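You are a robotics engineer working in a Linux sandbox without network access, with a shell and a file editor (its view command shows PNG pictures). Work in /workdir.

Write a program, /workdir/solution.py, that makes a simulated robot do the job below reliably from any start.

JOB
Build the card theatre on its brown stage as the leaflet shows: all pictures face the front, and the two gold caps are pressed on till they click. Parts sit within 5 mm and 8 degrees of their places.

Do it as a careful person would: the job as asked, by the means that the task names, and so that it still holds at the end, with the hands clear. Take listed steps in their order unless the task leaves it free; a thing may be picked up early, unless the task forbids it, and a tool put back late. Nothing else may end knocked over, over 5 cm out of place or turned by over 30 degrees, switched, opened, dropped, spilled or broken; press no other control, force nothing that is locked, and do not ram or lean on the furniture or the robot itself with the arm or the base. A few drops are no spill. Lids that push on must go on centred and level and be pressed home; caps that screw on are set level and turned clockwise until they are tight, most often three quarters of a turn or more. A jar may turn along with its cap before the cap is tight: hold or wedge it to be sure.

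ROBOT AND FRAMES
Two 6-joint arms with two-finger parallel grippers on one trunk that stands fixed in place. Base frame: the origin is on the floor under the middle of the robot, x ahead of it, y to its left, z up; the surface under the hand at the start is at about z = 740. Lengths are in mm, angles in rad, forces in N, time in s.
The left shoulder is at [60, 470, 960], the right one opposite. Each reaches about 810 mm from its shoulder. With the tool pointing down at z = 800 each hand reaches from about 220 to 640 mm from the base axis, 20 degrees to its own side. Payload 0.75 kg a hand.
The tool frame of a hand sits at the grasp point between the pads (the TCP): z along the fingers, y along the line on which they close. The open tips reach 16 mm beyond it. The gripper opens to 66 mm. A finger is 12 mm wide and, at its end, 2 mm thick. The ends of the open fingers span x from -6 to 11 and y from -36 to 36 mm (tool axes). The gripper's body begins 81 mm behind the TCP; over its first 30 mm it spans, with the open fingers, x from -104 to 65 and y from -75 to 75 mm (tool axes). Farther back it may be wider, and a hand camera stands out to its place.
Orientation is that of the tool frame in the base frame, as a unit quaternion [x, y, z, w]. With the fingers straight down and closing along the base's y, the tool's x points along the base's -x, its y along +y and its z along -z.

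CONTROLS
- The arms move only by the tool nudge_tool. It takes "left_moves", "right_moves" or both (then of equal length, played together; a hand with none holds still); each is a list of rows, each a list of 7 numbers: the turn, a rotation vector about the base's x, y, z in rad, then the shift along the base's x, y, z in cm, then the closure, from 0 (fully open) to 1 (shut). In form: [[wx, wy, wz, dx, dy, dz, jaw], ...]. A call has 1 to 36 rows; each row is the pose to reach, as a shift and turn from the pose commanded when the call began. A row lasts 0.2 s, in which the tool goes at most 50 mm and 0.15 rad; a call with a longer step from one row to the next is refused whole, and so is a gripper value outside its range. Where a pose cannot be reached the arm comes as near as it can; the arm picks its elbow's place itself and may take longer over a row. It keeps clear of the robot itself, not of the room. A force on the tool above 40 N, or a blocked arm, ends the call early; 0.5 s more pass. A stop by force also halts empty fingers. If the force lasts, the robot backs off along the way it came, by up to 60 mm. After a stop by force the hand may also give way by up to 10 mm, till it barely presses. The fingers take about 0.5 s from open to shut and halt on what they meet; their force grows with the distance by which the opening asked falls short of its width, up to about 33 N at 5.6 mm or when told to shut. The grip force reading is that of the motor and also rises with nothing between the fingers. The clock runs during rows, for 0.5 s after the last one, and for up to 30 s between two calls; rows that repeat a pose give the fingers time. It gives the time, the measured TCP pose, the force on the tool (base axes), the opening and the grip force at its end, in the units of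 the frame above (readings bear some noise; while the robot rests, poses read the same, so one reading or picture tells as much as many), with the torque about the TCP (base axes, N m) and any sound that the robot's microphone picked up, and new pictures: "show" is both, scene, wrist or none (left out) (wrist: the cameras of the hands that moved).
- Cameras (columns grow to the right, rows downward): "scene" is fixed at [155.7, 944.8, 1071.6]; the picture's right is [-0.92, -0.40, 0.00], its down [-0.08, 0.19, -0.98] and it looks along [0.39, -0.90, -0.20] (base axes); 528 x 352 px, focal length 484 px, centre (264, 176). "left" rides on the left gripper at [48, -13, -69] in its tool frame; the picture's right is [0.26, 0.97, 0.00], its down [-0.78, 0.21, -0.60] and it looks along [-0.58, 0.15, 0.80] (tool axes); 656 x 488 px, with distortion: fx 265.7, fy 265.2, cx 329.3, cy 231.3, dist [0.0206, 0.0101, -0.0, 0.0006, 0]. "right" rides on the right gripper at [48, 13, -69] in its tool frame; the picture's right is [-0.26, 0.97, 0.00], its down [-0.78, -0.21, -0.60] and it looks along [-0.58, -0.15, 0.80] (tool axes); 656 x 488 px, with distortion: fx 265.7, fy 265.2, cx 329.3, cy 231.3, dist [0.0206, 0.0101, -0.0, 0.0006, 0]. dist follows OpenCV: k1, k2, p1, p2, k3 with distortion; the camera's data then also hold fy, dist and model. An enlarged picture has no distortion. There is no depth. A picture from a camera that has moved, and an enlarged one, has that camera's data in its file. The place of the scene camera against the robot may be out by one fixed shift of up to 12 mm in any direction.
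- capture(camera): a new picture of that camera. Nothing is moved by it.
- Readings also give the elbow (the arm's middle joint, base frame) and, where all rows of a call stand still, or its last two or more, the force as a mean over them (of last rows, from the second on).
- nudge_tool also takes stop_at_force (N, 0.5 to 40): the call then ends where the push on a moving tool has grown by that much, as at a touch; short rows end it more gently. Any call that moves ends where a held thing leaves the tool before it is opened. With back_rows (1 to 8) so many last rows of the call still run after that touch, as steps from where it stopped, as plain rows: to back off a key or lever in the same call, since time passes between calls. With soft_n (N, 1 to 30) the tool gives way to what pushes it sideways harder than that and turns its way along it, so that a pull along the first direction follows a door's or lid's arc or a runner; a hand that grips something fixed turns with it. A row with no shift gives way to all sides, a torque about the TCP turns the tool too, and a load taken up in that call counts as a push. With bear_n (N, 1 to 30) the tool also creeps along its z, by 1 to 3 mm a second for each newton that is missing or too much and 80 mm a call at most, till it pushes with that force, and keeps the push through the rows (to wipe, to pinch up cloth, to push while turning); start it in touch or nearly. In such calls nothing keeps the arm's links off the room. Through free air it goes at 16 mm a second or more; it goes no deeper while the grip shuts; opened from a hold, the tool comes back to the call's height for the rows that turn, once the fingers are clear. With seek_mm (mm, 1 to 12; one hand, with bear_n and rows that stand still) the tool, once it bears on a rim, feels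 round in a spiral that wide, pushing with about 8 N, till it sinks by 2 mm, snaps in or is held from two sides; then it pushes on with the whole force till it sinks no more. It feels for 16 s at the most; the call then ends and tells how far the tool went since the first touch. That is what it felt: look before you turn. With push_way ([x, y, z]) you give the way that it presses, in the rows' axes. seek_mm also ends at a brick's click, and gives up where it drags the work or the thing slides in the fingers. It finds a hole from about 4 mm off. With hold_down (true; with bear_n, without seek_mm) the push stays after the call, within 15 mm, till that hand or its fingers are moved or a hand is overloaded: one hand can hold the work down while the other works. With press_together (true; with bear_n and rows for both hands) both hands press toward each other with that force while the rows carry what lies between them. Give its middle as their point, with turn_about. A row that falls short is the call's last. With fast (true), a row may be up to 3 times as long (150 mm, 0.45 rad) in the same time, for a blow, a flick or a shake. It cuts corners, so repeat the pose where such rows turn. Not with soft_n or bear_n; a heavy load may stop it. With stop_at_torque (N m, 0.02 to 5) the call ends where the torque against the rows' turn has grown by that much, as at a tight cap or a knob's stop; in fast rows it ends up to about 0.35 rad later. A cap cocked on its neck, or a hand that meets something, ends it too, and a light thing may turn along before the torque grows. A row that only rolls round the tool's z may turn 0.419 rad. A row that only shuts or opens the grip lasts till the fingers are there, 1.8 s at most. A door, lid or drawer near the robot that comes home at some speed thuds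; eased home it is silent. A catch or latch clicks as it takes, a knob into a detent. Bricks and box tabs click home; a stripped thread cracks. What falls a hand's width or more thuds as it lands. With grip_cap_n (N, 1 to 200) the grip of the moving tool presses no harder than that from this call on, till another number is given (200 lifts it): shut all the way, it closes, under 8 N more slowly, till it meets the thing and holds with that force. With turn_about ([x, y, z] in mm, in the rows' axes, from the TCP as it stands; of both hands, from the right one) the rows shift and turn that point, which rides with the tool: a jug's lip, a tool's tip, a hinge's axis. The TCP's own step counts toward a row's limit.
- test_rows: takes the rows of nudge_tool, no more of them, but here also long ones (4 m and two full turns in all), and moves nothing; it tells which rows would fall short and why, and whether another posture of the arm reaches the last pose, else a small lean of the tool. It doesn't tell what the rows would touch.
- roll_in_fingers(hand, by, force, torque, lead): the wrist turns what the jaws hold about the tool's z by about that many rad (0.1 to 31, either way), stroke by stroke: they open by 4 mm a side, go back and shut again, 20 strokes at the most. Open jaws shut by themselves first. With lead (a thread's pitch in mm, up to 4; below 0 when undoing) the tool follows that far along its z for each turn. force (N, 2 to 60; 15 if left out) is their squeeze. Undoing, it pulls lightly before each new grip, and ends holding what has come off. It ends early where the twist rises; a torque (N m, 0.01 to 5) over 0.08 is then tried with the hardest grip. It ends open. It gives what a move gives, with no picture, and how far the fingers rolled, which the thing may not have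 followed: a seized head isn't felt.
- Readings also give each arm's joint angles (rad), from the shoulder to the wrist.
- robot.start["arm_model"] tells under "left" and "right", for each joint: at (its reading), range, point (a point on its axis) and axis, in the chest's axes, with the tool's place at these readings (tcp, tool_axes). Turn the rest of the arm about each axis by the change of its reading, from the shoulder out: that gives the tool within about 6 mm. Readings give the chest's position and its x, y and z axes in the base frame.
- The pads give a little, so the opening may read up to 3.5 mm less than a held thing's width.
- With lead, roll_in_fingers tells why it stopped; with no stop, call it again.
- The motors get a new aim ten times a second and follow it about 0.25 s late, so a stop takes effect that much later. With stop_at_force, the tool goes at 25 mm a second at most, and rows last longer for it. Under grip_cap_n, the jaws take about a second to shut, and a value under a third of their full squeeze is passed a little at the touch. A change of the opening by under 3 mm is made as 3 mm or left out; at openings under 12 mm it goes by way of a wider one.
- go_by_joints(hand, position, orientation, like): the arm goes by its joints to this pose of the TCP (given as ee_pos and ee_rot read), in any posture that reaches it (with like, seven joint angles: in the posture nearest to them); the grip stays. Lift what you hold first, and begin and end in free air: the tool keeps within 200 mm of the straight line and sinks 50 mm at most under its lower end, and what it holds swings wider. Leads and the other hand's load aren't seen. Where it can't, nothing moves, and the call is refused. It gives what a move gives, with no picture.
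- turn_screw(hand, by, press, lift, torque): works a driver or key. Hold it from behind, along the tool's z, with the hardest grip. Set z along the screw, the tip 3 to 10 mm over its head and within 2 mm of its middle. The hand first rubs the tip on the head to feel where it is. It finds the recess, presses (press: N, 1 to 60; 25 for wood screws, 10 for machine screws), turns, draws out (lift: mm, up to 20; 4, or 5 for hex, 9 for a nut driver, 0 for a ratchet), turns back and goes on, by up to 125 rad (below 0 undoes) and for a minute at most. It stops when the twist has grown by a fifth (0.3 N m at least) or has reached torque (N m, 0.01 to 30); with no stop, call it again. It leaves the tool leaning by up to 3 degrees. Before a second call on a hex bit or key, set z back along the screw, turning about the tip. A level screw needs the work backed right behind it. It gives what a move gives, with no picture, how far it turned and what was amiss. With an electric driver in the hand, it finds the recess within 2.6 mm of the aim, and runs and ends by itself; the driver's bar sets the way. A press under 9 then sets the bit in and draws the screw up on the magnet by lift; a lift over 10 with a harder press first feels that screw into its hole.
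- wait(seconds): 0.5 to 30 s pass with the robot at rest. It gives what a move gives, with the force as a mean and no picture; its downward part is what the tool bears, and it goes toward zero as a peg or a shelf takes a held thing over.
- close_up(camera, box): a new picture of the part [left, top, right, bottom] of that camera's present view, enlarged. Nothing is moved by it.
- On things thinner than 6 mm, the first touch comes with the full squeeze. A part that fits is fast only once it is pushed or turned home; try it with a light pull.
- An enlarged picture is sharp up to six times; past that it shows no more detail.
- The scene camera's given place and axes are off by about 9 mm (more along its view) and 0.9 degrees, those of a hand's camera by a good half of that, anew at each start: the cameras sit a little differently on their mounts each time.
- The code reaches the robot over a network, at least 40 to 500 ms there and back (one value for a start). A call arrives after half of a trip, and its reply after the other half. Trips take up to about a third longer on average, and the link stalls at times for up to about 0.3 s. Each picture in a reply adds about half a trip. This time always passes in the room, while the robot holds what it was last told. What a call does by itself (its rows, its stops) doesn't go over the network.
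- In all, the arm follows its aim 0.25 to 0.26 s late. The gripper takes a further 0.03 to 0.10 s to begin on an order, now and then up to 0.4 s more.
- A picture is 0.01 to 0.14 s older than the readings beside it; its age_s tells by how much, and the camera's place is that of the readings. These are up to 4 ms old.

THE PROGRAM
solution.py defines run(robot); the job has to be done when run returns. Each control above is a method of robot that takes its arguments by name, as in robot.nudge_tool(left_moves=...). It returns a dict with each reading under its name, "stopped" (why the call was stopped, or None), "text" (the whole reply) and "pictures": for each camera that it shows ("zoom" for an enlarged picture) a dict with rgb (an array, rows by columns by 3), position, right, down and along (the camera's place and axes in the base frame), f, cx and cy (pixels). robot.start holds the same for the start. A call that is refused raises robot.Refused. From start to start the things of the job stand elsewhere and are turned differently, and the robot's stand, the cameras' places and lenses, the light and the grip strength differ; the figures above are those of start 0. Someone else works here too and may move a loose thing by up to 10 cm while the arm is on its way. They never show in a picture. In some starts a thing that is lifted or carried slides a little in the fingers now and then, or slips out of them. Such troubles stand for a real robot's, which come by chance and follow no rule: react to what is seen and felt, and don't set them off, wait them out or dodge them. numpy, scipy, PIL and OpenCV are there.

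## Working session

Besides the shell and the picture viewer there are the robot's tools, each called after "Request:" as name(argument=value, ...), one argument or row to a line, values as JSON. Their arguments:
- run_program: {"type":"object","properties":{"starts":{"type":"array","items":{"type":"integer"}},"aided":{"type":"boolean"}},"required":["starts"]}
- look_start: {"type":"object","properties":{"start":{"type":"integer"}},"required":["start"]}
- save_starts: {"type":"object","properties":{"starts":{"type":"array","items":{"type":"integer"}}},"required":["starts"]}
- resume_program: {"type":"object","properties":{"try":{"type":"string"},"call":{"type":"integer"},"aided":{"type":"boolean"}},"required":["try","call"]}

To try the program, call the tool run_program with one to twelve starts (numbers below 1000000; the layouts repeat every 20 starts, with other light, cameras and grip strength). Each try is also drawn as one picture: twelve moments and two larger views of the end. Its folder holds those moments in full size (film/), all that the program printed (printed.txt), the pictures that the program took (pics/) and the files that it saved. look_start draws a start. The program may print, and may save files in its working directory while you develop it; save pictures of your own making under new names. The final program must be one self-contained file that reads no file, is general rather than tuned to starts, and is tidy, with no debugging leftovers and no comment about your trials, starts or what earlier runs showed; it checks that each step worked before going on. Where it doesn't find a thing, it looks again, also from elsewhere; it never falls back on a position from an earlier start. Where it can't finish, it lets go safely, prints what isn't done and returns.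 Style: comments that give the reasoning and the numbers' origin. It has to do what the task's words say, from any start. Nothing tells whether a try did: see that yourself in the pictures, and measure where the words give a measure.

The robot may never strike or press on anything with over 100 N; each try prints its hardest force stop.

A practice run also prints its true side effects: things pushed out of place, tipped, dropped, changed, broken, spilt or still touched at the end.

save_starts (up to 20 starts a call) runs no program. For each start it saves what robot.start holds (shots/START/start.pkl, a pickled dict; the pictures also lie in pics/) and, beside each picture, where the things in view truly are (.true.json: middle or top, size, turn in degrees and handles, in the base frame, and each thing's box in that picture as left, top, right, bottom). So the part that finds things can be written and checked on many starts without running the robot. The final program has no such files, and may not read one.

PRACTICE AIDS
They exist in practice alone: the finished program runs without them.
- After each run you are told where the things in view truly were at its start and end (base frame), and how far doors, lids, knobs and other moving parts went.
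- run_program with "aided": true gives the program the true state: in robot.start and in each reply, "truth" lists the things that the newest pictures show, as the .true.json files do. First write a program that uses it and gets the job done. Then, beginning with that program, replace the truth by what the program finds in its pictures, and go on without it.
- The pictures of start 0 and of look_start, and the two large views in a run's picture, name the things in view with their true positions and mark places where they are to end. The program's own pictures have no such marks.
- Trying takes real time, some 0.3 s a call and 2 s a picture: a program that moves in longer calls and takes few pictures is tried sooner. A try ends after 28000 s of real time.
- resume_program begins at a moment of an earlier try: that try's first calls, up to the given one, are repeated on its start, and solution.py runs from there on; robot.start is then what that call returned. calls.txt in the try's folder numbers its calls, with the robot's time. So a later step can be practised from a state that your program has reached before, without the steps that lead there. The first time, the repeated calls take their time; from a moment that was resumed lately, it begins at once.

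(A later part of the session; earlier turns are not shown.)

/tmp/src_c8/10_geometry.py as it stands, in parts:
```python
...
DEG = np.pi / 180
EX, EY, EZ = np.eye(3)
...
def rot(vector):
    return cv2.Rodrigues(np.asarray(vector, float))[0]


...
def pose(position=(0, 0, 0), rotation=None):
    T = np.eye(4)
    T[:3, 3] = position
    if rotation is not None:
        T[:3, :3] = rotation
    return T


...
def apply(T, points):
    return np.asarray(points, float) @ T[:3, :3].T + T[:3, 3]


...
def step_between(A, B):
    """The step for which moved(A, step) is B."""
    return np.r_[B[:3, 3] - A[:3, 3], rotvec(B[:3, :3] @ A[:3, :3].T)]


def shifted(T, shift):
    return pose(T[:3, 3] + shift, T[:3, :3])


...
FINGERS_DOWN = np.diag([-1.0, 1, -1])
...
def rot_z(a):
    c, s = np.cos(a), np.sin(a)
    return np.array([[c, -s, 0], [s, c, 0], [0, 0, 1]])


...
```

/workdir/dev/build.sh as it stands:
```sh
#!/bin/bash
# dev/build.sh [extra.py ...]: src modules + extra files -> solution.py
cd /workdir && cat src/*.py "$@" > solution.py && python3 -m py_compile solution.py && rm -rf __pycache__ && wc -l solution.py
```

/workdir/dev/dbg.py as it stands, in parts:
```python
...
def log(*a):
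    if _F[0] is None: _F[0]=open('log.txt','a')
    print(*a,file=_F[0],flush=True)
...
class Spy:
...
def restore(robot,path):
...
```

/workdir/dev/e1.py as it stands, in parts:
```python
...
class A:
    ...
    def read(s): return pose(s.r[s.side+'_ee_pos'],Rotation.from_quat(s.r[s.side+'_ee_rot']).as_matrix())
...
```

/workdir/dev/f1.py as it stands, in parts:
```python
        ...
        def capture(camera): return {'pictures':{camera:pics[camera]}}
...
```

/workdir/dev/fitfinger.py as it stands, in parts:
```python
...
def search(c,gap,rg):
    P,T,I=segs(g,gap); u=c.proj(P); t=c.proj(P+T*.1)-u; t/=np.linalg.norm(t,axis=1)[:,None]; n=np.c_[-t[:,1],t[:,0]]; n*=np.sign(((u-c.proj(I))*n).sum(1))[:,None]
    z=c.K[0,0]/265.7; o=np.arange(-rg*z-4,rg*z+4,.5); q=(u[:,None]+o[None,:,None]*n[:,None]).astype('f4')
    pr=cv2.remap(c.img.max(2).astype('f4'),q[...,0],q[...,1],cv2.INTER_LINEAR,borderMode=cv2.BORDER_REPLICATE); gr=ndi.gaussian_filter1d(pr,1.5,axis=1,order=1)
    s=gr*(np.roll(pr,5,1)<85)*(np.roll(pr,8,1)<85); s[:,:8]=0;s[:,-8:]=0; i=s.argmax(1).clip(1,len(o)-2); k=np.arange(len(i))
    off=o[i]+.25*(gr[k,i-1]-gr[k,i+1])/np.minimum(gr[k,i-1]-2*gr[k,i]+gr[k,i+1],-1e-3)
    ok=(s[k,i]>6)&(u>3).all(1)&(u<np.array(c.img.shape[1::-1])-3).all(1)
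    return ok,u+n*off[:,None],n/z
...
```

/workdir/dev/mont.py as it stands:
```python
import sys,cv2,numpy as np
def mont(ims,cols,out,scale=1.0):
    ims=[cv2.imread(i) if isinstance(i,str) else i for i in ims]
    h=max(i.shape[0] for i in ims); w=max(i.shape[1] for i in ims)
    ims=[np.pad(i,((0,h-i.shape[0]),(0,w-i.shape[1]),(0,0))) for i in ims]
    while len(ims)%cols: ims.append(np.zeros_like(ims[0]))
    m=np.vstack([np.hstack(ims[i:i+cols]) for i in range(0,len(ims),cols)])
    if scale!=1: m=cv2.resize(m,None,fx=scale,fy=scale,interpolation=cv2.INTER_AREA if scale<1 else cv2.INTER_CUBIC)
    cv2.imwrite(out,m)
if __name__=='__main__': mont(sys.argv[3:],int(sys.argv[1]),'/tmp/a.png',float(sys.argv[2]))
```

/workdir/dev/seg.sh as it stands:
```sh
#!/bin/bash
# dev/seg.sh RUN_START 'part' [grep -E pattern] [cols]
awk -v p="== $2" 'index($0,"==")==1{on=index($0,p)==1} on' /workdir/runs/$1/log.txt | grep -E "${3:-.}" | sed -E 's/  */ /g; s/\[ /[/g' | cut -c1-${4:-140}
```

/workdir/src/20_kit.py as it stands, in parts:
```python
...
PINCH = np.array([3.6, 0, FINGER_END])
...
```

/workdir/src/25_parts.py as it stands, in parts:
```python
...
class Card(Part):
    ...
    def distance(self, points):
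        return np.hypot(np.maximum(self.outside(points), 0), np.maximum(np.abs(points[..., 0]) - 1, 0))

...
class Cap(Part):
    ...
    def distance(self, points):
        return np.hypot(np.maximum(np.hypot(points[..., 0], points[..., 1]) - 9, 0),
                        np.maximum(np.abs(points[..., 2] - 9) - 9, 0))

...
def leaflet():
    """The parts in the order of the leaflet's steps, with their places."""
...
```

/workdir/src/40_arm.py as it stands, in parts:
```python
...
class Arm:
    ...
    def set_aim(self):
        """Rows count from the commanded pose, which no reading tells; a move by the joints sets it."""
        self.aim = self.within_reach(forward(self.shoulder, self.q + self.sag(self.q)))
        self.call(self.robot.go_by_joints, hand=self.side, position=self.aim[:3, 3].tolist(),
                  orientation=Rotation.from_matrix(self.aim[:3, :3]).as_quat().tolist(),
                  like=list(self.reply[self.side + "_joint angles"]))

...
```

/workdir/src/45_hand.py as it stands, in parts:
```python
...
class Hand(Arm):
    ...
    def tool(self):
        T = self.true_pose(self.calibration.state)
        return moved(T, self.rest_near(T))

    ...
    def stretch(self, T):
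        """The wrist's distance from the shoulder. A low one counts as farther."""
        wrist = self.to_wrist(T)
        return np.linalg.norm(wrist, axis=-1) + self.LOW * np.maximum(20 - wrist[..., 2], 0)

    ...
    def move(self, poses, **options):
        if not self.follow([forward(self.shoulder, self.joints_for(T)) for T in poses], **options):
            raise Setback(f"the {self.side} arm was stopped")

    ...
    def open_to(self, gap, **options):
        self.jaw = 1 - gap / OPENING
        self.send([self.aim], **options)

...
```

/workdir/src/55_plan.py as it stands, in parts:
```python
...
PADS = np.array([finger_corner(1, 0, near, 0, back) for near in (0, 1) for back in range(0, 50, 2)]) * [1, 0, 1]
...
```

View /tmp/a.png

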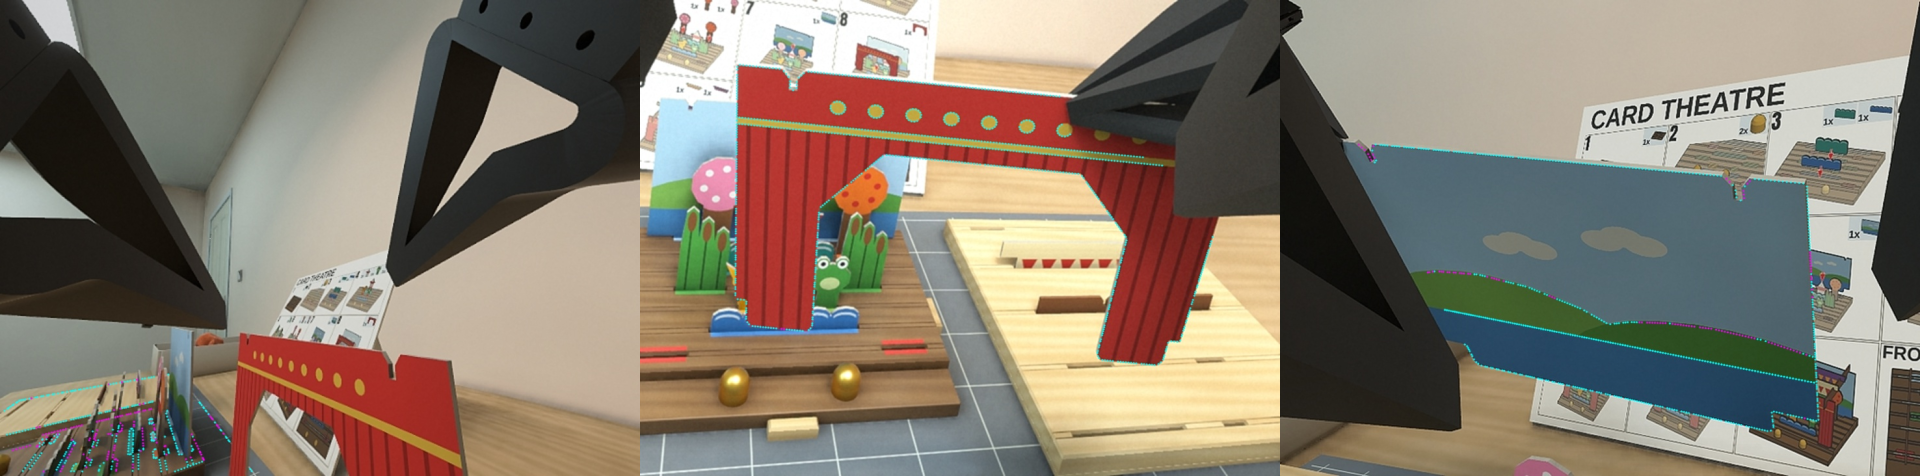

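```bash
cd /workdir && cat > dev/e22.py <<'E'
import glob
def run(robot):
    job=restore(Spy(robot),sorted(glob.glob('/workdir/runs/048_start52/ck_*arch*'))[-1])
    h=job.hands[1]; part=job.parts[12]; h.jaw=1
    def show(t):
        r=robot.capture(camera='right'); tr=[(x['centre'],x['yaw'],x['tilt']) for x in r['truth'] if 'arch' in x['name']]
        print(t,apply(h.tool,PINCH)-part.pose[:3,3],h.gap,h.reply['right_wrist_force'],f'{h.stretch(h.tool):.0f}',tr)
    show('start'); h.set_aim(); show('aim'); start=h.tool
    for x,z in ((0,6),(0,12),(3,12),(6,12),(0,12),(-3,12),(-6,12),(-9,12)):
        h.move([shifted(start,(x,0,z))]*2); show((x,z))
        if h.gap<2.2: break
E
dev/build.sh dev/dbg.py dev/e22.py
```

```text
2200 solution.py
```

Request:
resume_program(
  try="048_start52",
  call=537,
  aided=true,
)

```text
start 52: the program ran to its end; ended at 794 s after 20 calls; force stops 0; side effects: th arch is still touched; picture: runs/049_start52/film.png
truly, at the start (base frame, mm): blue waves card middle [490.0, 352.0, 775.0], turned -90.0 degrees; teal waves card middle [490.0, -177.0, 779.0], turned -90.0 degrees; duck figure middle [490.0, 240.0, 790.0], turned -90.0 degrees; frog figure middle [490.0, -257.0, 787.0], turned -90.0 degrees; boat figure middle [490.0, -317.0, 797.0], turned -90.0 degrees; reeds card middle [545.0, 247.0, 800.0], turned -90.0 degrees; reeds card middle [545.0, -177.0, 800.0], turned -90.0 degrees; blossom tree middle [543.0, 347.0, 808.0], turned -90.0 degrees; autumn tree middle [544.0, -277.0, 808.0], turned -90.0 degrees; backdrop middle [708.0, 307.0, 827.0], turned -90.0 degrees; curtain arch middle [713.0, -237.0, 827.0], turned -90.0 degrees; roof rail middle [600.0, 307.0, 773.0], turned -90.0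 degrees; roof rail middle [600.0, -237.0, 773.0], turned -90.0 degrees; purple bunting card middle [655.0, 307.0, 779.0], turned -90.0 degrees; cream bunting card middle [655.0, -237.0, 779.0], turned -90.0 degrees; footlight cap middle [460.0, 75.0, 765.0], turned -153.0 degrees
truly, at the end (base frame, mm): blue waves card middle [588.0, 36.0, 776.0], turned -90.0 degrees; teal waves card middle [651.0, 36.0, 780.0], turned -90.0 degrees; duck figure middle [609.0, 55.0, 791.0], turned -90.0 degrees; frog figure middle [609.0, 6.0, 788.0], turned -90.0 degrees; boat figure middle [672.0, 28.0, 798.0], turned -90.0 degrees; reeds card middle [630.0, 94.0, 801.0], turned -90.0 degrees; reeds card middle [628.0, -22.0, 801.0], turned -90.0 degrees; blossom tree middle [672.0, 86.0, 809.0], turned -90.0 degrees; autumn tree middle [670.0, -22.0, 809.0], turned -90.0 degrees; backdrop middle [690.0, 36.0, 828.0], turned -90.0 degrees; curtain arch middle [700.0, -233.0, 834.0], turned -90.0 degrees; roof rail middle [600.0, 307.0, 773.0], turned -90.0 degrees; roof rail middle [600.0, -237.0, 773.0], turned -90.0 degrees; purple bunting card middle [655.0, 307.0, 779.0], turned -90.0 degrees; cream bunting card middle [655.0, -237.0, 779.0], turned -90.0 degrees; footlight cap middle [540.0, 71.0, 776.0], turned -155.0 degrees
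start [ -1.6 -25.1 130.8] 7.3 [-4.6, -1.7, -8.4] 595 [([708.0, -235.0, 830.0], -90.0, 2)]
aim [ -4.2 -25.3 131. ] 6.2 [-13.0, -2.5, -1.3] 595 [([706.0, -234.0, 830.0], -90.0, 4)]
(0, 6) [ -7.9 -23.6 132.1] 5.5 [-4.7, -2.2, -5.8] 595 [([705.0, -234.0, 831.0], -90.0, 5)]
(0, 12) [-10.  -20.1 136.3] 4.7 [-21.0, -1.4, -8.2] 596 [([704.0, -232.0, 834.0], -90.0, 6)]
(3, 12) [ -5.9 -20.6 136.9] 4.7 [-18.3, -1.5, -0.3] 599 [([706.0, -232.0, 834.0], -90.0, 5)]
(6, 12) [ -4.  -21.  137.1] 4.9 [-18.4, -3.1, 0.2] 601 [([707.0, -232.0, 834.0], -90.0, 4)]
(0, 12) [ -9.2 -22.1 135.8] 4.9 [21.0, -0.1, -3.0] 595 [([704.0, -233.0, 834.0], -90.0, 6)]
(-3, 12) [-12.1 -22.1 135.4] 4.9 [21.3, -0.4, -3.3] 593 [([703.0, -233.0, 834.0], -90.0, 7)]
(-6, 12) [-15.3 -22.1 135.6] 4.7 [-3.3, -0.9, -5.1] 589 [([701.0, -233.0, 834.0], -90.0, 8)]
(-9, 12) [-17.5 -22.  135.3] 4.7 [21.2, 1.0, -4.2] 587 [([700.0, -233.0, 834.0], -90.0, 9)]
```

```bash
cd /workdir && sed -i 's/for x,z in .*/for x,z in ((0,6),(0,12),(0,18),(0,24),(0,30),(0,36),(0,42)):/' dev/e22.py && dev/build.sh dev/dbg.py dev/e22.py
```

```text
2200 solution.py
```

Request:
resume_program(
  try="048_start52",
  call=538,
  aided=true,
)

```text
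start 52: the program ran to its end; ended at 794 s after 18 calls; force stops 1, the hardest at 40 N; side effects: th arch is still touched; picture: runs/050_start52/film.png
truly, at the start (base frame, mm): blue waves card middle [490.0, 352.0, 775.0], turned -90.0 degrees; teal waves card middle [490.0, -177.0, 779.0], turned -90.0 degrees; duck figure middle [490.0, 240.0, 790.0], turned -90.0 degrees; frog figure middle [490.0, -257.0, 787.0], turned -90.0 degrees; boat figure middle [490.0, -317.0, 797.0], turned -90.0 degrees; reeds card middle [545.0, 247.0, 800.0], turned -90.0 degrees; reeds card middle [545.0, -177.0, 800.0], turned -90.0 degrees; blossom tree middle [543.0, 347.0, 808.0], turned -90.0 degrees; autumn tree middle [544.0, -277.0, 808.0], turned -90.0 degrees; backdrop middle [708.0, 307.0, 827.0], turned -90.0 degrees; curtain arch middle [713.0, -237.0, 827.0], turned -90.0 degrees; roof rail middle [600.0, 307.0, 773.0], turned -90.0 degrees; roof rail middle [600.0, -237.0, 773.0], turned -90.0 degrees; purple bunting card middle [655.0, 307.0, 779.0], turned -90.0 degrees; cream bunting card middle [655.0, -237.0, 779.0], turned -90.0 degrees; footlight cap middle [460.0, 75.0, 765.0], turned -153.0 degrees
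truly, at the end (base frame, mm): blue waves card middle [588.0, 36.0, 776.0], turned -90.0 degrees; teal waves card middle [651.0, 36.0, 780.0], turned -90.0 degrees; duck figure middle [609.0, 55.0, 791.0], turned -90.0 degrees; frog figure middle [609.0, 6.0, 788.0], turned -90.0 degrees; boat figure middle [672.0, 28.0, 798.0], turned -90.0 degrees; reeds card middle [630.0, 94.0, 801.0], turned -90.0 degrees; reeds card middle [628.0, -22.0, 801.0], turned -90.0 degrees; blossom tree middle [672.0, 86.0, 809.0], turned -90.0 degrees; autumn tree middle [670.0, -22.0, 809.0], turned -90.0 degrees; backdrop middle [690.0, 36.0, 828.0], turned -90.0 degrees; curtain arch middle [698.0, -231.0, 841.0], turned -92.0 degrees; roof rail middle [600.0, 307.0, 773.0], turned -90.0 degrees; roof rail middle [600.0, -237.0, 773.0], turned -90.0 degrees; purple bunting card middle [655.0, 307.0, 779.0], turned -90.0 degrees; cream bunting card middle [655.0, -237.0, 779.0], turned -90.0 degrees; footlight cap middle [540.0, 71.0, 776.0], turned -155.0 degrees
start [-14.8 -23.  131.7] 5.2 [-6.7, -1.2, 0.7] 587 [([702.0, -234.0, 831.0], -90.0, 8)]
aim [-15.9 -23.2 131.9] 4.7 [1.2, -1.8, -0.3] 588 [([701.0, -234.0, 832.0], -90.0, 9)]
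(0, 6) [-18.2 -22.1 133.2] 3.6 [-3.0, 0.0, -5.9] 588 [([700.0, -233.0, 833.0], -90.0, 9)]
(0, 12) [-18.9 -20.8 135. ] 3.4 [-11.2, 0.2, -9.9] 589 [([700.0, -232.0, 834.0], -90.0, 10)]
(0, 18) [-18.6 -20.5 135.8] 3.4 [20.8, 1.2, -9.3] 589 [([700.0, -232.0, 835.0], -91.0, 9)]
(0, 24) [-20.  -19.9 137.1] 3.1 [3.3, 1.9, -12.7] 589 [([699.0, -232.0, 836.0], -91.0, 10)]
(0, 30) [-20.4 -18.4 139.7] 2.9 [-2.9, 3.1, -15.1] 590 [([699.0, -231.0, 838.0], -92.0, 9)]
(0, 36) [-20.8 -18.9 140.7] 2.9 [4.5, 3.2, -16.3] 590 [([698.0, -232.0, 839.0], -92.0, 10)]
(0, 42) [-21.3 -18.1 142.6] 2.9 [8.7, 2.9, -15.2] 591 [([698.0, -231.0, 841.0], -92.0, 10)]
```

```bash
cd /workdir; cat > dev/e22.py <<'E'
import glob
def run(robot):
    job=restore(Spy(robot),sorted(glob.glob('/workdir/runs/048_start52/ck_*arch*'))[-1])
    h=job.hands[1]; part=job.parts[12]; h.jaw=1
    def show(t):
        r=robot.capture(camera='right'); tr=[(x['centre'],x['yaw'],x['tilt']) for x in r['truth'] if 'arch' in x['name']]
        print(t,apply(h.tool,PINCH)-part.pose[:3,3],h.gap,h.reply['right_wrist_force'],f'{h.stretch(h.tool):.0f}',step_between(h.pose,h.aim)[:3],tr)
    show('start'); h.set_aim(); show('aim'); start=h.tool; x0=apply(start,PINCH)[0]-part.pose[0,3]
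    if CAP: h.open_to(0,grip_cap_n=CAP); show('cap')
    for k in range(12):
        up=h.tool[2,3]-start[2,3]
        h.move([shifted(start,(h.gap/2-1-x0,0,up+4))]*2,insist=0.9); show(k)
        if h.gap<2.2: break
CAP=0
E
dev/build.sh dev/dbg.py dev/e22.py
```

```text
2203 solution.py
```

Request:
resume_program(
  try="048_start52",
  call=536,
  aided=true,
)

```text
start 52: the program ran to its end; ended at 792 s after 22 calls; force stops 0; side effects: th arch is still touched; picture: runs/051_start52/film.png
truly, at the start (base frame, mm): blue waves card middle [490.0, 352.0, 775.0], turned -90.0 degrees; teal waves card middle [490.0, -177.0, 779.0], turned -90.0 degrees; duck figure middle [490.0, 240.0, 790.0], turned -90.0 degrees; frog figure middle [490.0, -257.0, 787.0], turned -90.0 degrees; boat figure middle [490.0, -317.0, 797.0], turned -90.0 degrees; reeds card middle [545.0, 247.0, 800.0], turned -90.0 degrees; reeds card middle [545.0, -177.0, 800.0], turned -90.0 degrees; blossom tree middle [543.0, 347.0, 808.0], turned -90.0 degrees; autumn tree middle [544.0, -277.0, 808.0], turned -90.0 degrees; backdrop middle [708.0, 307.0, 827.0], turned -90.0 degrees; curtain arch middle [713.0, -237.0, 827.0], turned -90.0 degrees; roof rail middle [600.0, 307.0, 773.0], turned -90.0 degrees; roof rail middle [600.0, -237.0, 773.0], turned -90.0 degrees; purple bunting card middle [655.0, 307.0, 779.0], turned -90.0 degrees; cream bunting card middle [655.0, -237.0, 779.0], turned -90.0 degrees; footlight cap middle [460.0, 75.0, 765.0], turned -153.0 degrees
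truly, at the end (base frame, mm): blue waves card middle [588.0, 36.0, 776.0], turned -90.0 degrees; teal waves card middle [651.0, 36.0, 780.0], turned -90.0 degrees; duck figure middle [609.0, 55.0, 791.0], turned -90.0 degrees; frog figure middle [609.0, 6.0, 788.0], turned -90.0 degrees; boat figure middle [672.0, 28.0, 798.0], turned -90.0 degrees; reeds card middle [630.0, 94.0, 801.0], turned -90.0 degrees; reeds card middle [628.0, -22.0, 801.0], turned -90.0 degrees; blossom tree middle [672.0, 86.0, 809.0], turned -90.0 degrees; autumn tree middle [670.0, -22.0, 809.0], turned -90.0 degrees; backdrop middle [690.0, 36.0, 828.0], turned -90.0 degrees; curtain arch middle [733.0, -252.0, 853.0], turned -105.0 degrees; roof rail middle [600.0, 307.0, 773.0], turned -90.0 degrees; roof rail middle [600.0, -237.0, 773.0], turned -90.0 degrees; purple bunting card middle [655.0, 307.0, 779.0], turned -90.0 degrees; cream bunting card middle [655.0, -237.0, 779.0], turned -90.0 degrees; footlight cap middle [540.0, 71.0, 776.0], turned -155.0 degrees
start [  3.4 -28.3 127.3] 8.6 [-4.5, -2.7, 4.8] 593 [-221.6  224.3   64.3] [([710.0, -236.0, 827.0], -90.0, 0)]
aim [  0.8 -28.1 127.8] 7.8 [-18.2, -2.7, -0.5] 593 [ 5.5  0.5 21.8] [([709.0, -236.0, 828.0], -90.0, 1)]
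0 [  1.4 -27.6 128. ] 7.8 [-18.6, -2.5, -0.3] 595 [ 6.5 -0.1 20.3] [([709.0, -236.0, 828.0], -90.0, 1)]
1 [  1.  -25.5 130.5] 7.3 [20.2, -1.6, -4.5] 596 [ 9.3 -5.5 39.1] [([709.0, -235.0, 830.0], -90.0, 2)]
2 [  0.9 -26.  130.4] 7.5 [19.4, -0.1, -3.8] 596 [ 8.8 -7.5 37.3] [([709.0, -235.0, 830.0], -90.0, 2)]
3 [  0.6 -26.4 130.7] 7.5 [13.6, -0.9, -5.4] 596 [10.1 -8.9 40.3] [([709.0, -235.0, 830.0], -90.0, 2)]
4 [  2.6 -26.1 137.3] 7.8 [-9.6, -0.4, -5.1] 596 [ 11.2 -10.3  43.5] [([710.0, -235.0, 836.0], -90.0, 1)]
5 [  2.8 -26.2 137.5] 7.8 [17.2, 0.7, -9.3] 596 [ 10.1 -11.   49.1] [([710.0, -235.0, 836.0], -90.0, 1)]
6 [  1.2 -26.6 137.6] 7.5 [13.4, 0.2, -7.7] 596 [  9.7 -11.3  50.2] [([709.0, -235.0, 837.0], -90.0, 1)]
7 [  0.7 -26.7 137.9] 7.5 [-0.9, -0.4, -10.0] 596 [ 10.8 -12.4  51.4] [([709.0, -235.0, 837.0], -90.0, 1)]
8 [  9.9 -41.8 153.6] 1.6 [1.5, -0.7, -4.8] 597 [ 3.2  1.6 37. ] [([733.0, -252.0, 853.0], -105.0, 5)]
```

```bash
cd /workdir && sed -i 's/^CAP=0/CAP=11/' dev/e22.py && dev/build.sh dev/dbg.py dev/e22.py
```

```text
2203 solution.py
```

Request:
resume_program(
  try="048_start52",
  call=536,
  aided=true,
)

```text
start 52: the program crashed; ended at 790 s after 17 calls; force stops 0; side effects: none; picture: runs/052_start52/film.png
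truly, at the start (base frame, mm): blue waves card middle [490.0, 352.0, 775.0], turned -90.0 degrees; teal waves card middle [490.0, -177.0, 779.0], turned -90.0 degrees; duck figure middle [490.0, 240.0, 790.0], turned -90.0 degrees; frog figure middle [490.0, -257.0, 787.0], turned -90.0 degrees; boat figure middle [490.0, -317.0, 797.0], turned -90.0 degrees; reeds card middle [545.0, 247.0, 800.0], turned -90.0 degrees; reeds card middle [545.0, -177.0, 800.0], turned -90.0 degrees; blossom tree middle [543.0, 347.0, 808.0], turned -90.0 degrees; autumn tree middle [544.0, -277.0, 808.0], turned -90.0 degrees; backdrop middle [708.0, 307.0, 827.0], turned -90.0 degrees; curtain arch middle [713.0, -237.0, 827.0], turned -90.0 degrees; roof rail middle [600.0, 307.0, 773.0], turned -90.0 degrees; roof rail middle [600.0, -237.0, 773.0], turned -90.0 degrees; purple bunting card middle [655.0, 307.0, 779.0], turned -90.0 degrees; cream bunting card middle [655.0, -237.0, 779.0], turned -90.0 degrees; footlight cap middle [460.0, 75.0, 765.0], turned -153.0 degrees
truly, at the end (base frame, mm): blue waves card middle [588.0, 36.0, 776.0], turned -90.0 degrees; teal waves card middle [651.0, 36.0, 780.0], turned -90.0 degrees; duck figure middle [609.0, 55.0, 791.0], turned -90.0 degrees; frog figure middle [609.0, 6.0, 788.0], turned -90.0 degrees; boat figure middle [672.0, 28.0, 798.0], turned -90.0 degrees; reeds card middle [630.0, 94.0, 801.0], turned -90.0 degrees; reeds card middle [628.0, -22.0, 801.0], turned -90.0 degrees; blossom tree middle [672.0, 86.0, 809.0], turned -90.0 degrees; autumn tree middle [670.0, -22.0, 809.0], turned -90.0 degrees; backdrop middle [690.0, 36.0, 828.0], turned -90.0 degrees; curtain arch middle [715.0, -254.0, 778.0],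 turned -108.0 degrees; roof rail middle [600.0, 307.0, 773.0], turned -90.0 degrees; roof rail middle [600.0, -237.0, 773.0], turned -90.0 degrees; purple bunting card middle [655.0, 307.0, 779.0], turned -90.0 degrees; cream bunting card middle [655.0, -237.0, 779.0], turned -90.0 degrees; footlight cap middle [540.0, 71.0, 776.0], turned -155.0 degrees
start [  3.4 -28.3 127.3] 8.6 [-4.5, -2.7, 4.8] 593 [-221.6  224.3   64.3] [([710.0, -236.0, 827.0], -90.0, 0)]
aim [  0.7 -27.9 127.7] 7.8 [-18.4, -2.8, -0.2] 593 [ 5.6  0.3 21.9] [([709.0, -236.0, 828.0], -90.0, 1)]
cap [  1.5 -28.  127.9] 8.6 [-3.2, -0.9, -0.2] 593 [ 4.8  0.4 21.6] [([709.0, -236.0, 828.0], -90.0, 1)]
0 [  2.6 -27.1 128.9] 8.6 [-15.1, -1.1, 0.8] 595 [ 5.4 -0.6 19.4] [([710.0, -235.0, 829.0], -90.0, 1)]
1 [  2.4 -27.2 130.2] 8.3 [-18.9, -1.2, 0.1] 597 [ 5.9 -2.7 22. ] [([710.0, -236.0, 830.0], -90.0, 1)]
2 [  2.3 -27.9 133.1] 8.6 [19.1, 1.0, -4.4] 596 [ 5.4 -2.7 33.4] [([709.0, -236.0, 833.0], -90.0, 1)]
3 [  2.1 -27.9 135.9] 8.3 [16.9, 0.1, -4.4] 596 [ 5.1 -0.5 36.3] [([709.0, -236.0, 836.0], -90.0, 1)]
4 [  2.  -27.1 136.8] 8.3 [-0.9, -0.1, -6.9] 596 [ 5.6 -1.1 40.8] [([709.0, -235.0, 836.0], -90.0, 1)]
Traceback (most recent call last):
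  File "solution.py", line 2201, in run
    h.move([shifted(start,(h.gap/2-1-x0,0,up+4))]*2,insist=0.9); show(k)
    ~~~~~~^^^^^^^^^^^^^^^^^^^^^^^^^^^^^^^^^^^^^^^^^^^^^^^^^^^^^
  File "solution.py", line 1021, in move
    raise Setback(f"the {self.side} arm was stopped")
<run_path>.Setback: the right arm was stopped
```

```bash
cd /workdir && cat > /tmp/t.py <<'E'
exec(open('/workdir/dev/lib.py').read())
import re
P={p.name:p for p in leaflet()}; rows=set()
for f in sorted(glob.glob('runs/04[0-8]_start*/log.txt')+glob.glob('runs/039_start*/log.txt')):
    for s in open(f).read().split('\n== ')[1:]:
        head=s.split('\n')[0]; name=re.match(r'(.*?) [lr] t',head).group(1)
        m=re.search(r'([lr]) t(\d+) \((\S+),(\d+)\) a(\d+)',head); g=re.search(r'jaw '+m.group(1)+r' 0 .*gap (\S+)',s)
        c=re.search(r'held.*?chg \[(.*?)\]',s)
        if g and int(m.group(5))>2 and 'stand '+name in s:
            sign=1 if m.group(1)=='l' else -1; tilt=int(m.group(2))*DEG; pinch=np.array([0,float(m.group(3)),float(m.group(4))])
            R=rot(-sign*tilt*EX)@rot_z(-sign*90*DEG)@FINGERS_DOWN; pads=apply(pose(pinch-R@PINCH,R),PADS); on=np.r_[pads[P[name].distance(pads)==0],[pinch]]
            rows.add(f"{name[:7]} t{m.group(2)} {pinch[1]:.0f},{pinch[2]:.0f} a{m.group(5)} v{np.ptp(on[:,2]):.0f} h{np.ptp(on[:,1]):.0f} gap {g.group(1)} rot {c.group(1).split()[4] if c else '--'}")
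rows=sorted(rows)
for i in range(0,len(rows),3): print(' | '.join(r.ljust(48) for r in rows[i:i+3]))
E
python3 /tmp/t.py
```

```text
arch t40 -11,117 a9 v20 h33 gap 2.6 rot -0.4     | arch t40 -18,127 a17 v11 h22 gap 4.6 rot 0.5     | arch t48 -16,130 a22 v8 h21 gap 4.6 rot --      
arch t48 -22,119 a9 v19 h40 gap 2.9 rot -0.1     | arch t56 -27,122 a16 v17 h47 gap 8.5 rot 7.5     | arch t56 -27,122 a17 v17 h47 gap 8.8 rot 6.3    
arch t56 -27,122 a21 v17 h47 gap 10.7 rot -2.4   | arch t56 -27,122 a21 v17 h47 gap 11.0 rot --     | arch t56 -27,122 a6 v17 h47 gap 2.0 rot 0.1     
arch t56 -27,122 a6 v17 h47 gap 2.3 rot 0.2      | arch t56 -27,122 a7 v17 h47 gap 2.5 rot 0.2      | arch t56 -56,120 a17 v18 h45 gap 8.7 rot --     
arch t64 -28,128 a16 v11 h48 gap 7.4 rot 2.9     | arch t64 -28,128 a17 v11 h48 gap 8.6 rot --      | backdro t48 31,120 a15 v18 h39 gap 6.9 rot 6.   
backdro t56 27,122 a16 v17 h47 gap 6.5 rot -2.   | backdro t56 27,122 a17 v17 h47 gap 0.0 rot --    | backdro t56 27,122 a5 v17 h47 gap 2.2 rot 0.3   
backdro t56 27,122 a6 v17 h47 gap 2.0 rot 0.     | backdro t56 27,122 a7 v17 h47 gap 2.3 rot 0.2    | backdro t56 33,126 a14 v13 h38 gap 4.4 rot 0.9  
backdro t56 38,122 a16 v17 h47 gap 0.0 rot --    | backdro t56 38,122 a16 v17 h47 gap 6.6 rot 0.4   | backdro t56 56,120 a7 v18 h45 gap 2.3 rot 0.3   
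backdro t56 80,115 a17 v23 h23 gap 5.2 rot 7.4   | backdro t56 86,118 a22 v20 h15 gap 5.6 rot --    | backdro t56 86,126 a19 v12 h15 gap 4.7 rot 1.8  
backdro t56 86,126 a21 v12 h15 gap 5.2 rot 2.    | backdro t56 90,128 a20 v10 h11 gap 4.4 rot 11.3  | backdro t64 22,125 a16 v13 h52 gap 7.4 rot 2.   
backdro t64 28,128 a16 v11 h48 gap 4.2 rot 2.3   | backdro t64 63,125 a3 v13 h38 gap 1.8 rot 0.4    | backdro t64 63,125 a3 v13 h38 gap 1.8 rot 3.8   
blue wa t40 -39,24 a3 v6 h12 gap 1.5 rot -0.     | purple  t40 14,26 a4 v15 h27 gap 1.5 rot 0.      | purple  t40 14,26 a4 v15 h27 gap 1.5 rot 0.1    
purple  t40 48,30 a4 v11 h22 gap 1.3 rot 0.2     | purple  t40 51,33 a4 v8 h17 gap 1.3 rot 0.4      | purple  t48 40,30 a3 v11 h26 gap 1.6 rot -0.6   
purple  t48 40,30 a4 v11 h26 gap 1.8 rot 0.      | right r t48 7,66 a10 v4 h9 gap 2.0 rot -16.3     | right r t48 7,66 a12 v4 h9 gap 2.3 rot -15.     
right r t48 7,66 a12 v4 h9 gap 2.3 rot -17.7     | teal wa t56 29,28 a4 v13 h13 gap 2.0 rot --     
```

```bash
cd /workdir && for s in 49 52; do dev/seg.sh 048_start$s 'right rail' '==|held|SETB|stand (arch|back)|lower|steer . F' 150 | sed -E 's/ c[0-9]+ t[0-9]+ gap.*//' | head -34; done
```

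```text
== right rail r t0 (0,20) a0 L0 c526 t985 real959
 steer r False 4 [-0.9 -1.2 -1.4 -0.4 0.2 0.3] s372
 stand backdrop #81 238 0.98 [-0.8 -0.6 0.2 -0.1 2.6 -0.4]
 stand arch #82 55 0.95 [0.3 -0.5 0. -0. -2.9 -0.1]
 held #83 226 0.85 chg [0.8 0.2 -0.1 -0.1 -0.2 0.1] off [0.3 -6.7 21.4 -0. -6.7 21.6] rot [-0.3 0.1 -0.2]
 held #85 240 0.89 chg [0.6 0.3 0.5 -0.2 -0.4 -0.4] off [0.9 -1.4 2.8 1.4 -1.4 3.2] rot [-0.2 0.2 0.2]
 > lower [0.7 0.2 -5.6] g1.2 [1 0 2] 
 steer r False 3 [0.5 0.5 -14. 0.7 0.5 -14.1] [0.5 -0.6 2.5 0.1 -0. 0.1] s523
 held #87 207 0.88 chg [0.2 0. -0.2 -0.6 3.7 0.3] off [0.1 -1.5 -17.7 -0.3 -1.3 -9.6] rot [0.6 3.7 -0.2]
 steer r False 3 [-0.5 1.7 -13.1 -0.3 1.7 -13.9] [1.5 0.2 3.1 0.2 -0.4 0.1] s509
 held #89 204 0.86 chg [-0.5 -0.3 0. -0.2 4.2 0.5] off [0.2 1. -17.7 -1.1 1.3 -9.3] rot [0.4 3.8 -0.6]
 stand backdrop #91 207 0.92 [-0.5 -1.3 0.1 -0. 0.7 -0.4]
 stand arch #92 96 0.98 [-0.4 -0.2 0. 0. 2.8 -0.1]
 held #93 218 0.79 chg [1.2 0.6 0.5 -0.1 -0.3 -0.2] off [-2.1 -9.3 9.8 -2.9 -9.1 17.5] rot [1.2 3.5 -0.4]
 > lower [0.1 -0.5 -5.8] g1.2 [0 1 2] 
 steer r False 3 [-1. 0.4 -13.4 -1.1 0.4 -13.2] [0.4 0.9 3.2 0.3 0.1 -0.1] s506
 held #95 193 0.83 chg [-0.7 -0.4 -0.9 0.4 -4.3 -0. ] off [-0.9 1.5 -8.1 -0.8 1.9 -17.6] rot [-0.2 -4.4 0. ]
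 steer r False 3 [-1.3 1.4 -12.3 -1.7 1.4 -13.1] [1.2 1.2 3.8 0.4 -0.3 -0.2] s508
 held #96 163 0.78 chg [-0.4 -0.3 0.4 1.3 -4.3 -0.3] off [-0.5 3. -8. 0. 3.4 -18. ] rot [-0.9 -4.6 0.2]
 stand backdrop #98 211 0.92 [-0.3 -0.6 0.2 -0.1 -1.9 -0.4]
 stand arch #99 74 0.99 [-0. -0.4 0. -0. 0. 0. ]
 held #100 215 0.80 chg [0.3 -0. -0.3 -0. 0.3 0.1] off [-2. -1.3 21.9 -1.8 -0.8 11.5] rot [-0.7 -4.7 0.1]
 > lower [0. 1.4 -4.7] g1.2 [0 2 3] 
 steer r False 3 [-1.3 0.1 -12.5 -1.1 0.1 -13.2] [-0.1 1. 3.7 0.3 -0.3 0.1] s519
 held #103 185 0.87 chg [-0.3 -0.2 0.1 0.4 -4.1 0.3] off [-0.3 1.2 -8.2 -0.7 1.6 -17.9] rot [-0.3 -4.4 -0.2]
 steer r False 3 [-1.1 2.2 -12. -1.1 2.2 -13.4] [1.8 0.8 3.8 0.5 -0.6 -0. ] s526
 held #106 180 0.86 chg [0.5 0.8 -1.1 -3. -3.2 -0.1] off [-2.6 2.4 -7.5 -3.6 2.6 -15.7] rot [3.5 -3.8 -0.3]
 stand backdrop #108 214 0.91 [-0.5 -0.3 0.2 -0. 0.8 -0.3]
 stand arch #109 73 0.99 [-0. -0.3 -0. 0. 0. -0.1]
 held #111 242 0.92 chg [0.5 0.2 0.6 0. -0. 0.3] off [-3.6 -2.4 19.6 -4.7 -2.1 10.4] rot [3.7 -4.2 -0.4]
SETBACK the right rail has shifted in the fingers c654 review < slide_in < build < persist < run < run < <module> < _run_code < _run_module_as_ma
== right rail r t9 (1,18) a0 L0 c661 t1203 real1256
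 stand backdrop #112 206 0.92 [-0.7 -1.4 -0.1 -0.2 1.3 -0.4]
 stand arch #113 155 0.95 [-0. -0.4 0. 0. 0. -0. ]
== right rail r t56 (-3,23) a0 L0 c594 t856 real884
 stand backdrop #102 190 0.88 [-0.1 -0.5 0.1 0.1 -2.2 -0.5]
 stand arch #103 164 0.92 [-0.1 -0.5 -0. 0. 0.9 0. ]
 held #104 251 0.98 chg [-0.1 0.3 1.1 -0.4 -0.1 -0.1] off [1.2 -0.5 17.5 1.9 -0.5 17.5] rot [-0.2 -0. 0.3]
 held #105 250 0.95 chg [1. -0.1 -0.2 0.2 -0.1 0. ] off [-0.8 -0.9 7.3 -1.2 -0.9 7.3] rot [-0. 0. -0.2]
 > lower [-0.5 0.6 -4.4] g1.6 [1 2 3] 
 steer r False 3 [-0.6 1.8 -12.9 -0.2 1.8 -13.8] [1.5 0.2 3.1 0.3 -0.4 0.2] s585
 held #107 222 0.97 chg [0.1 -0.2 -0.2 0.7 -3.6 -0. ] off [0.1 2.9 -8.6 -0.5 3.2 -17.4] rot [-0.1 -4. -0.3]
 steer r False 3 [-0.3 0.9 -12.9 -0.2 0.9 -13.5] [0.7 0. 3.2 0.3 -0.3 0. ] s584
 held #109 212 0.93 chg [-0.1 -0. -0. -0. -2.7 0.1] off [-0.1 1.9 -9.9 -0.2 2.1 -16.4] rot [0.3 -3. -0. ]
 stand backdrop #110 209 0.91 [-0.8 -0.9 0.1 -0. 3.5 -0.5]
 stand arch #111 122 0.87 [0.3 0. -0. -0. -3.1 -0.1]
 held #112 251 0.95 chg [-0.4 0. -0. -0.1 -0.2 -0.1] off [-2.4 -11.9 14.8 -1.8 -11.7 7.4] rot [0.2 -3.4 0.3]
SETBACK the right rail has shifted in the fingers c652 review < slide_in < build < persist < run < run < <module> < _run_code < _run_module_as_ma
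== right rail r t49 (-3,23) a0 L3 c659 t934 real984
 stand backdrop #113 198 0.95 [-0.7 -1.6 0.1 0.2 3.5 -0.2]
 stand arch #114 204 0.90 [0.2 -0.5 -0. 0. -3. -0. ]
 held #115 235 0.94 chg [0. -0. -0.1 0. -0. -0.1] off [-1.7 -1. 38.9 -1.8 0.9 16.7] rot [-2.7 -10.2 -0.3]
 held #116 227 0.89 chg [0.2 0. -0.2 -0.1 -0.1 0. ] off [3.8 -2.8 9.2 3.9 -2.8 8.3] rot [-3. -0.4 0. ]
 steer r False 10 [1.9 -4.5 -10. 2.4 -4.5 -8.7] [-4.2 -1.8 -12.2 -0.6 0.6 0.3] s605
 > lower [1.4 -0.1 -3.8] g1.6 [-6 -7 0] 
 held #117 190 0.96 chg [-0.1 0. -0.4 -1. 4.4 1.4] off [-0.2 0. -17.3 -0.3 0.3 -9.7] rot [-1.5 3.4 -0. ]
 held #119 191 0.94 chg [-0. -0.2 0.5 1.2 -3.2 -1.3] off [-0.4 0.5 -17.8 -0.1 0.5 -17.9] rot [-3. -0. 0.1]
```

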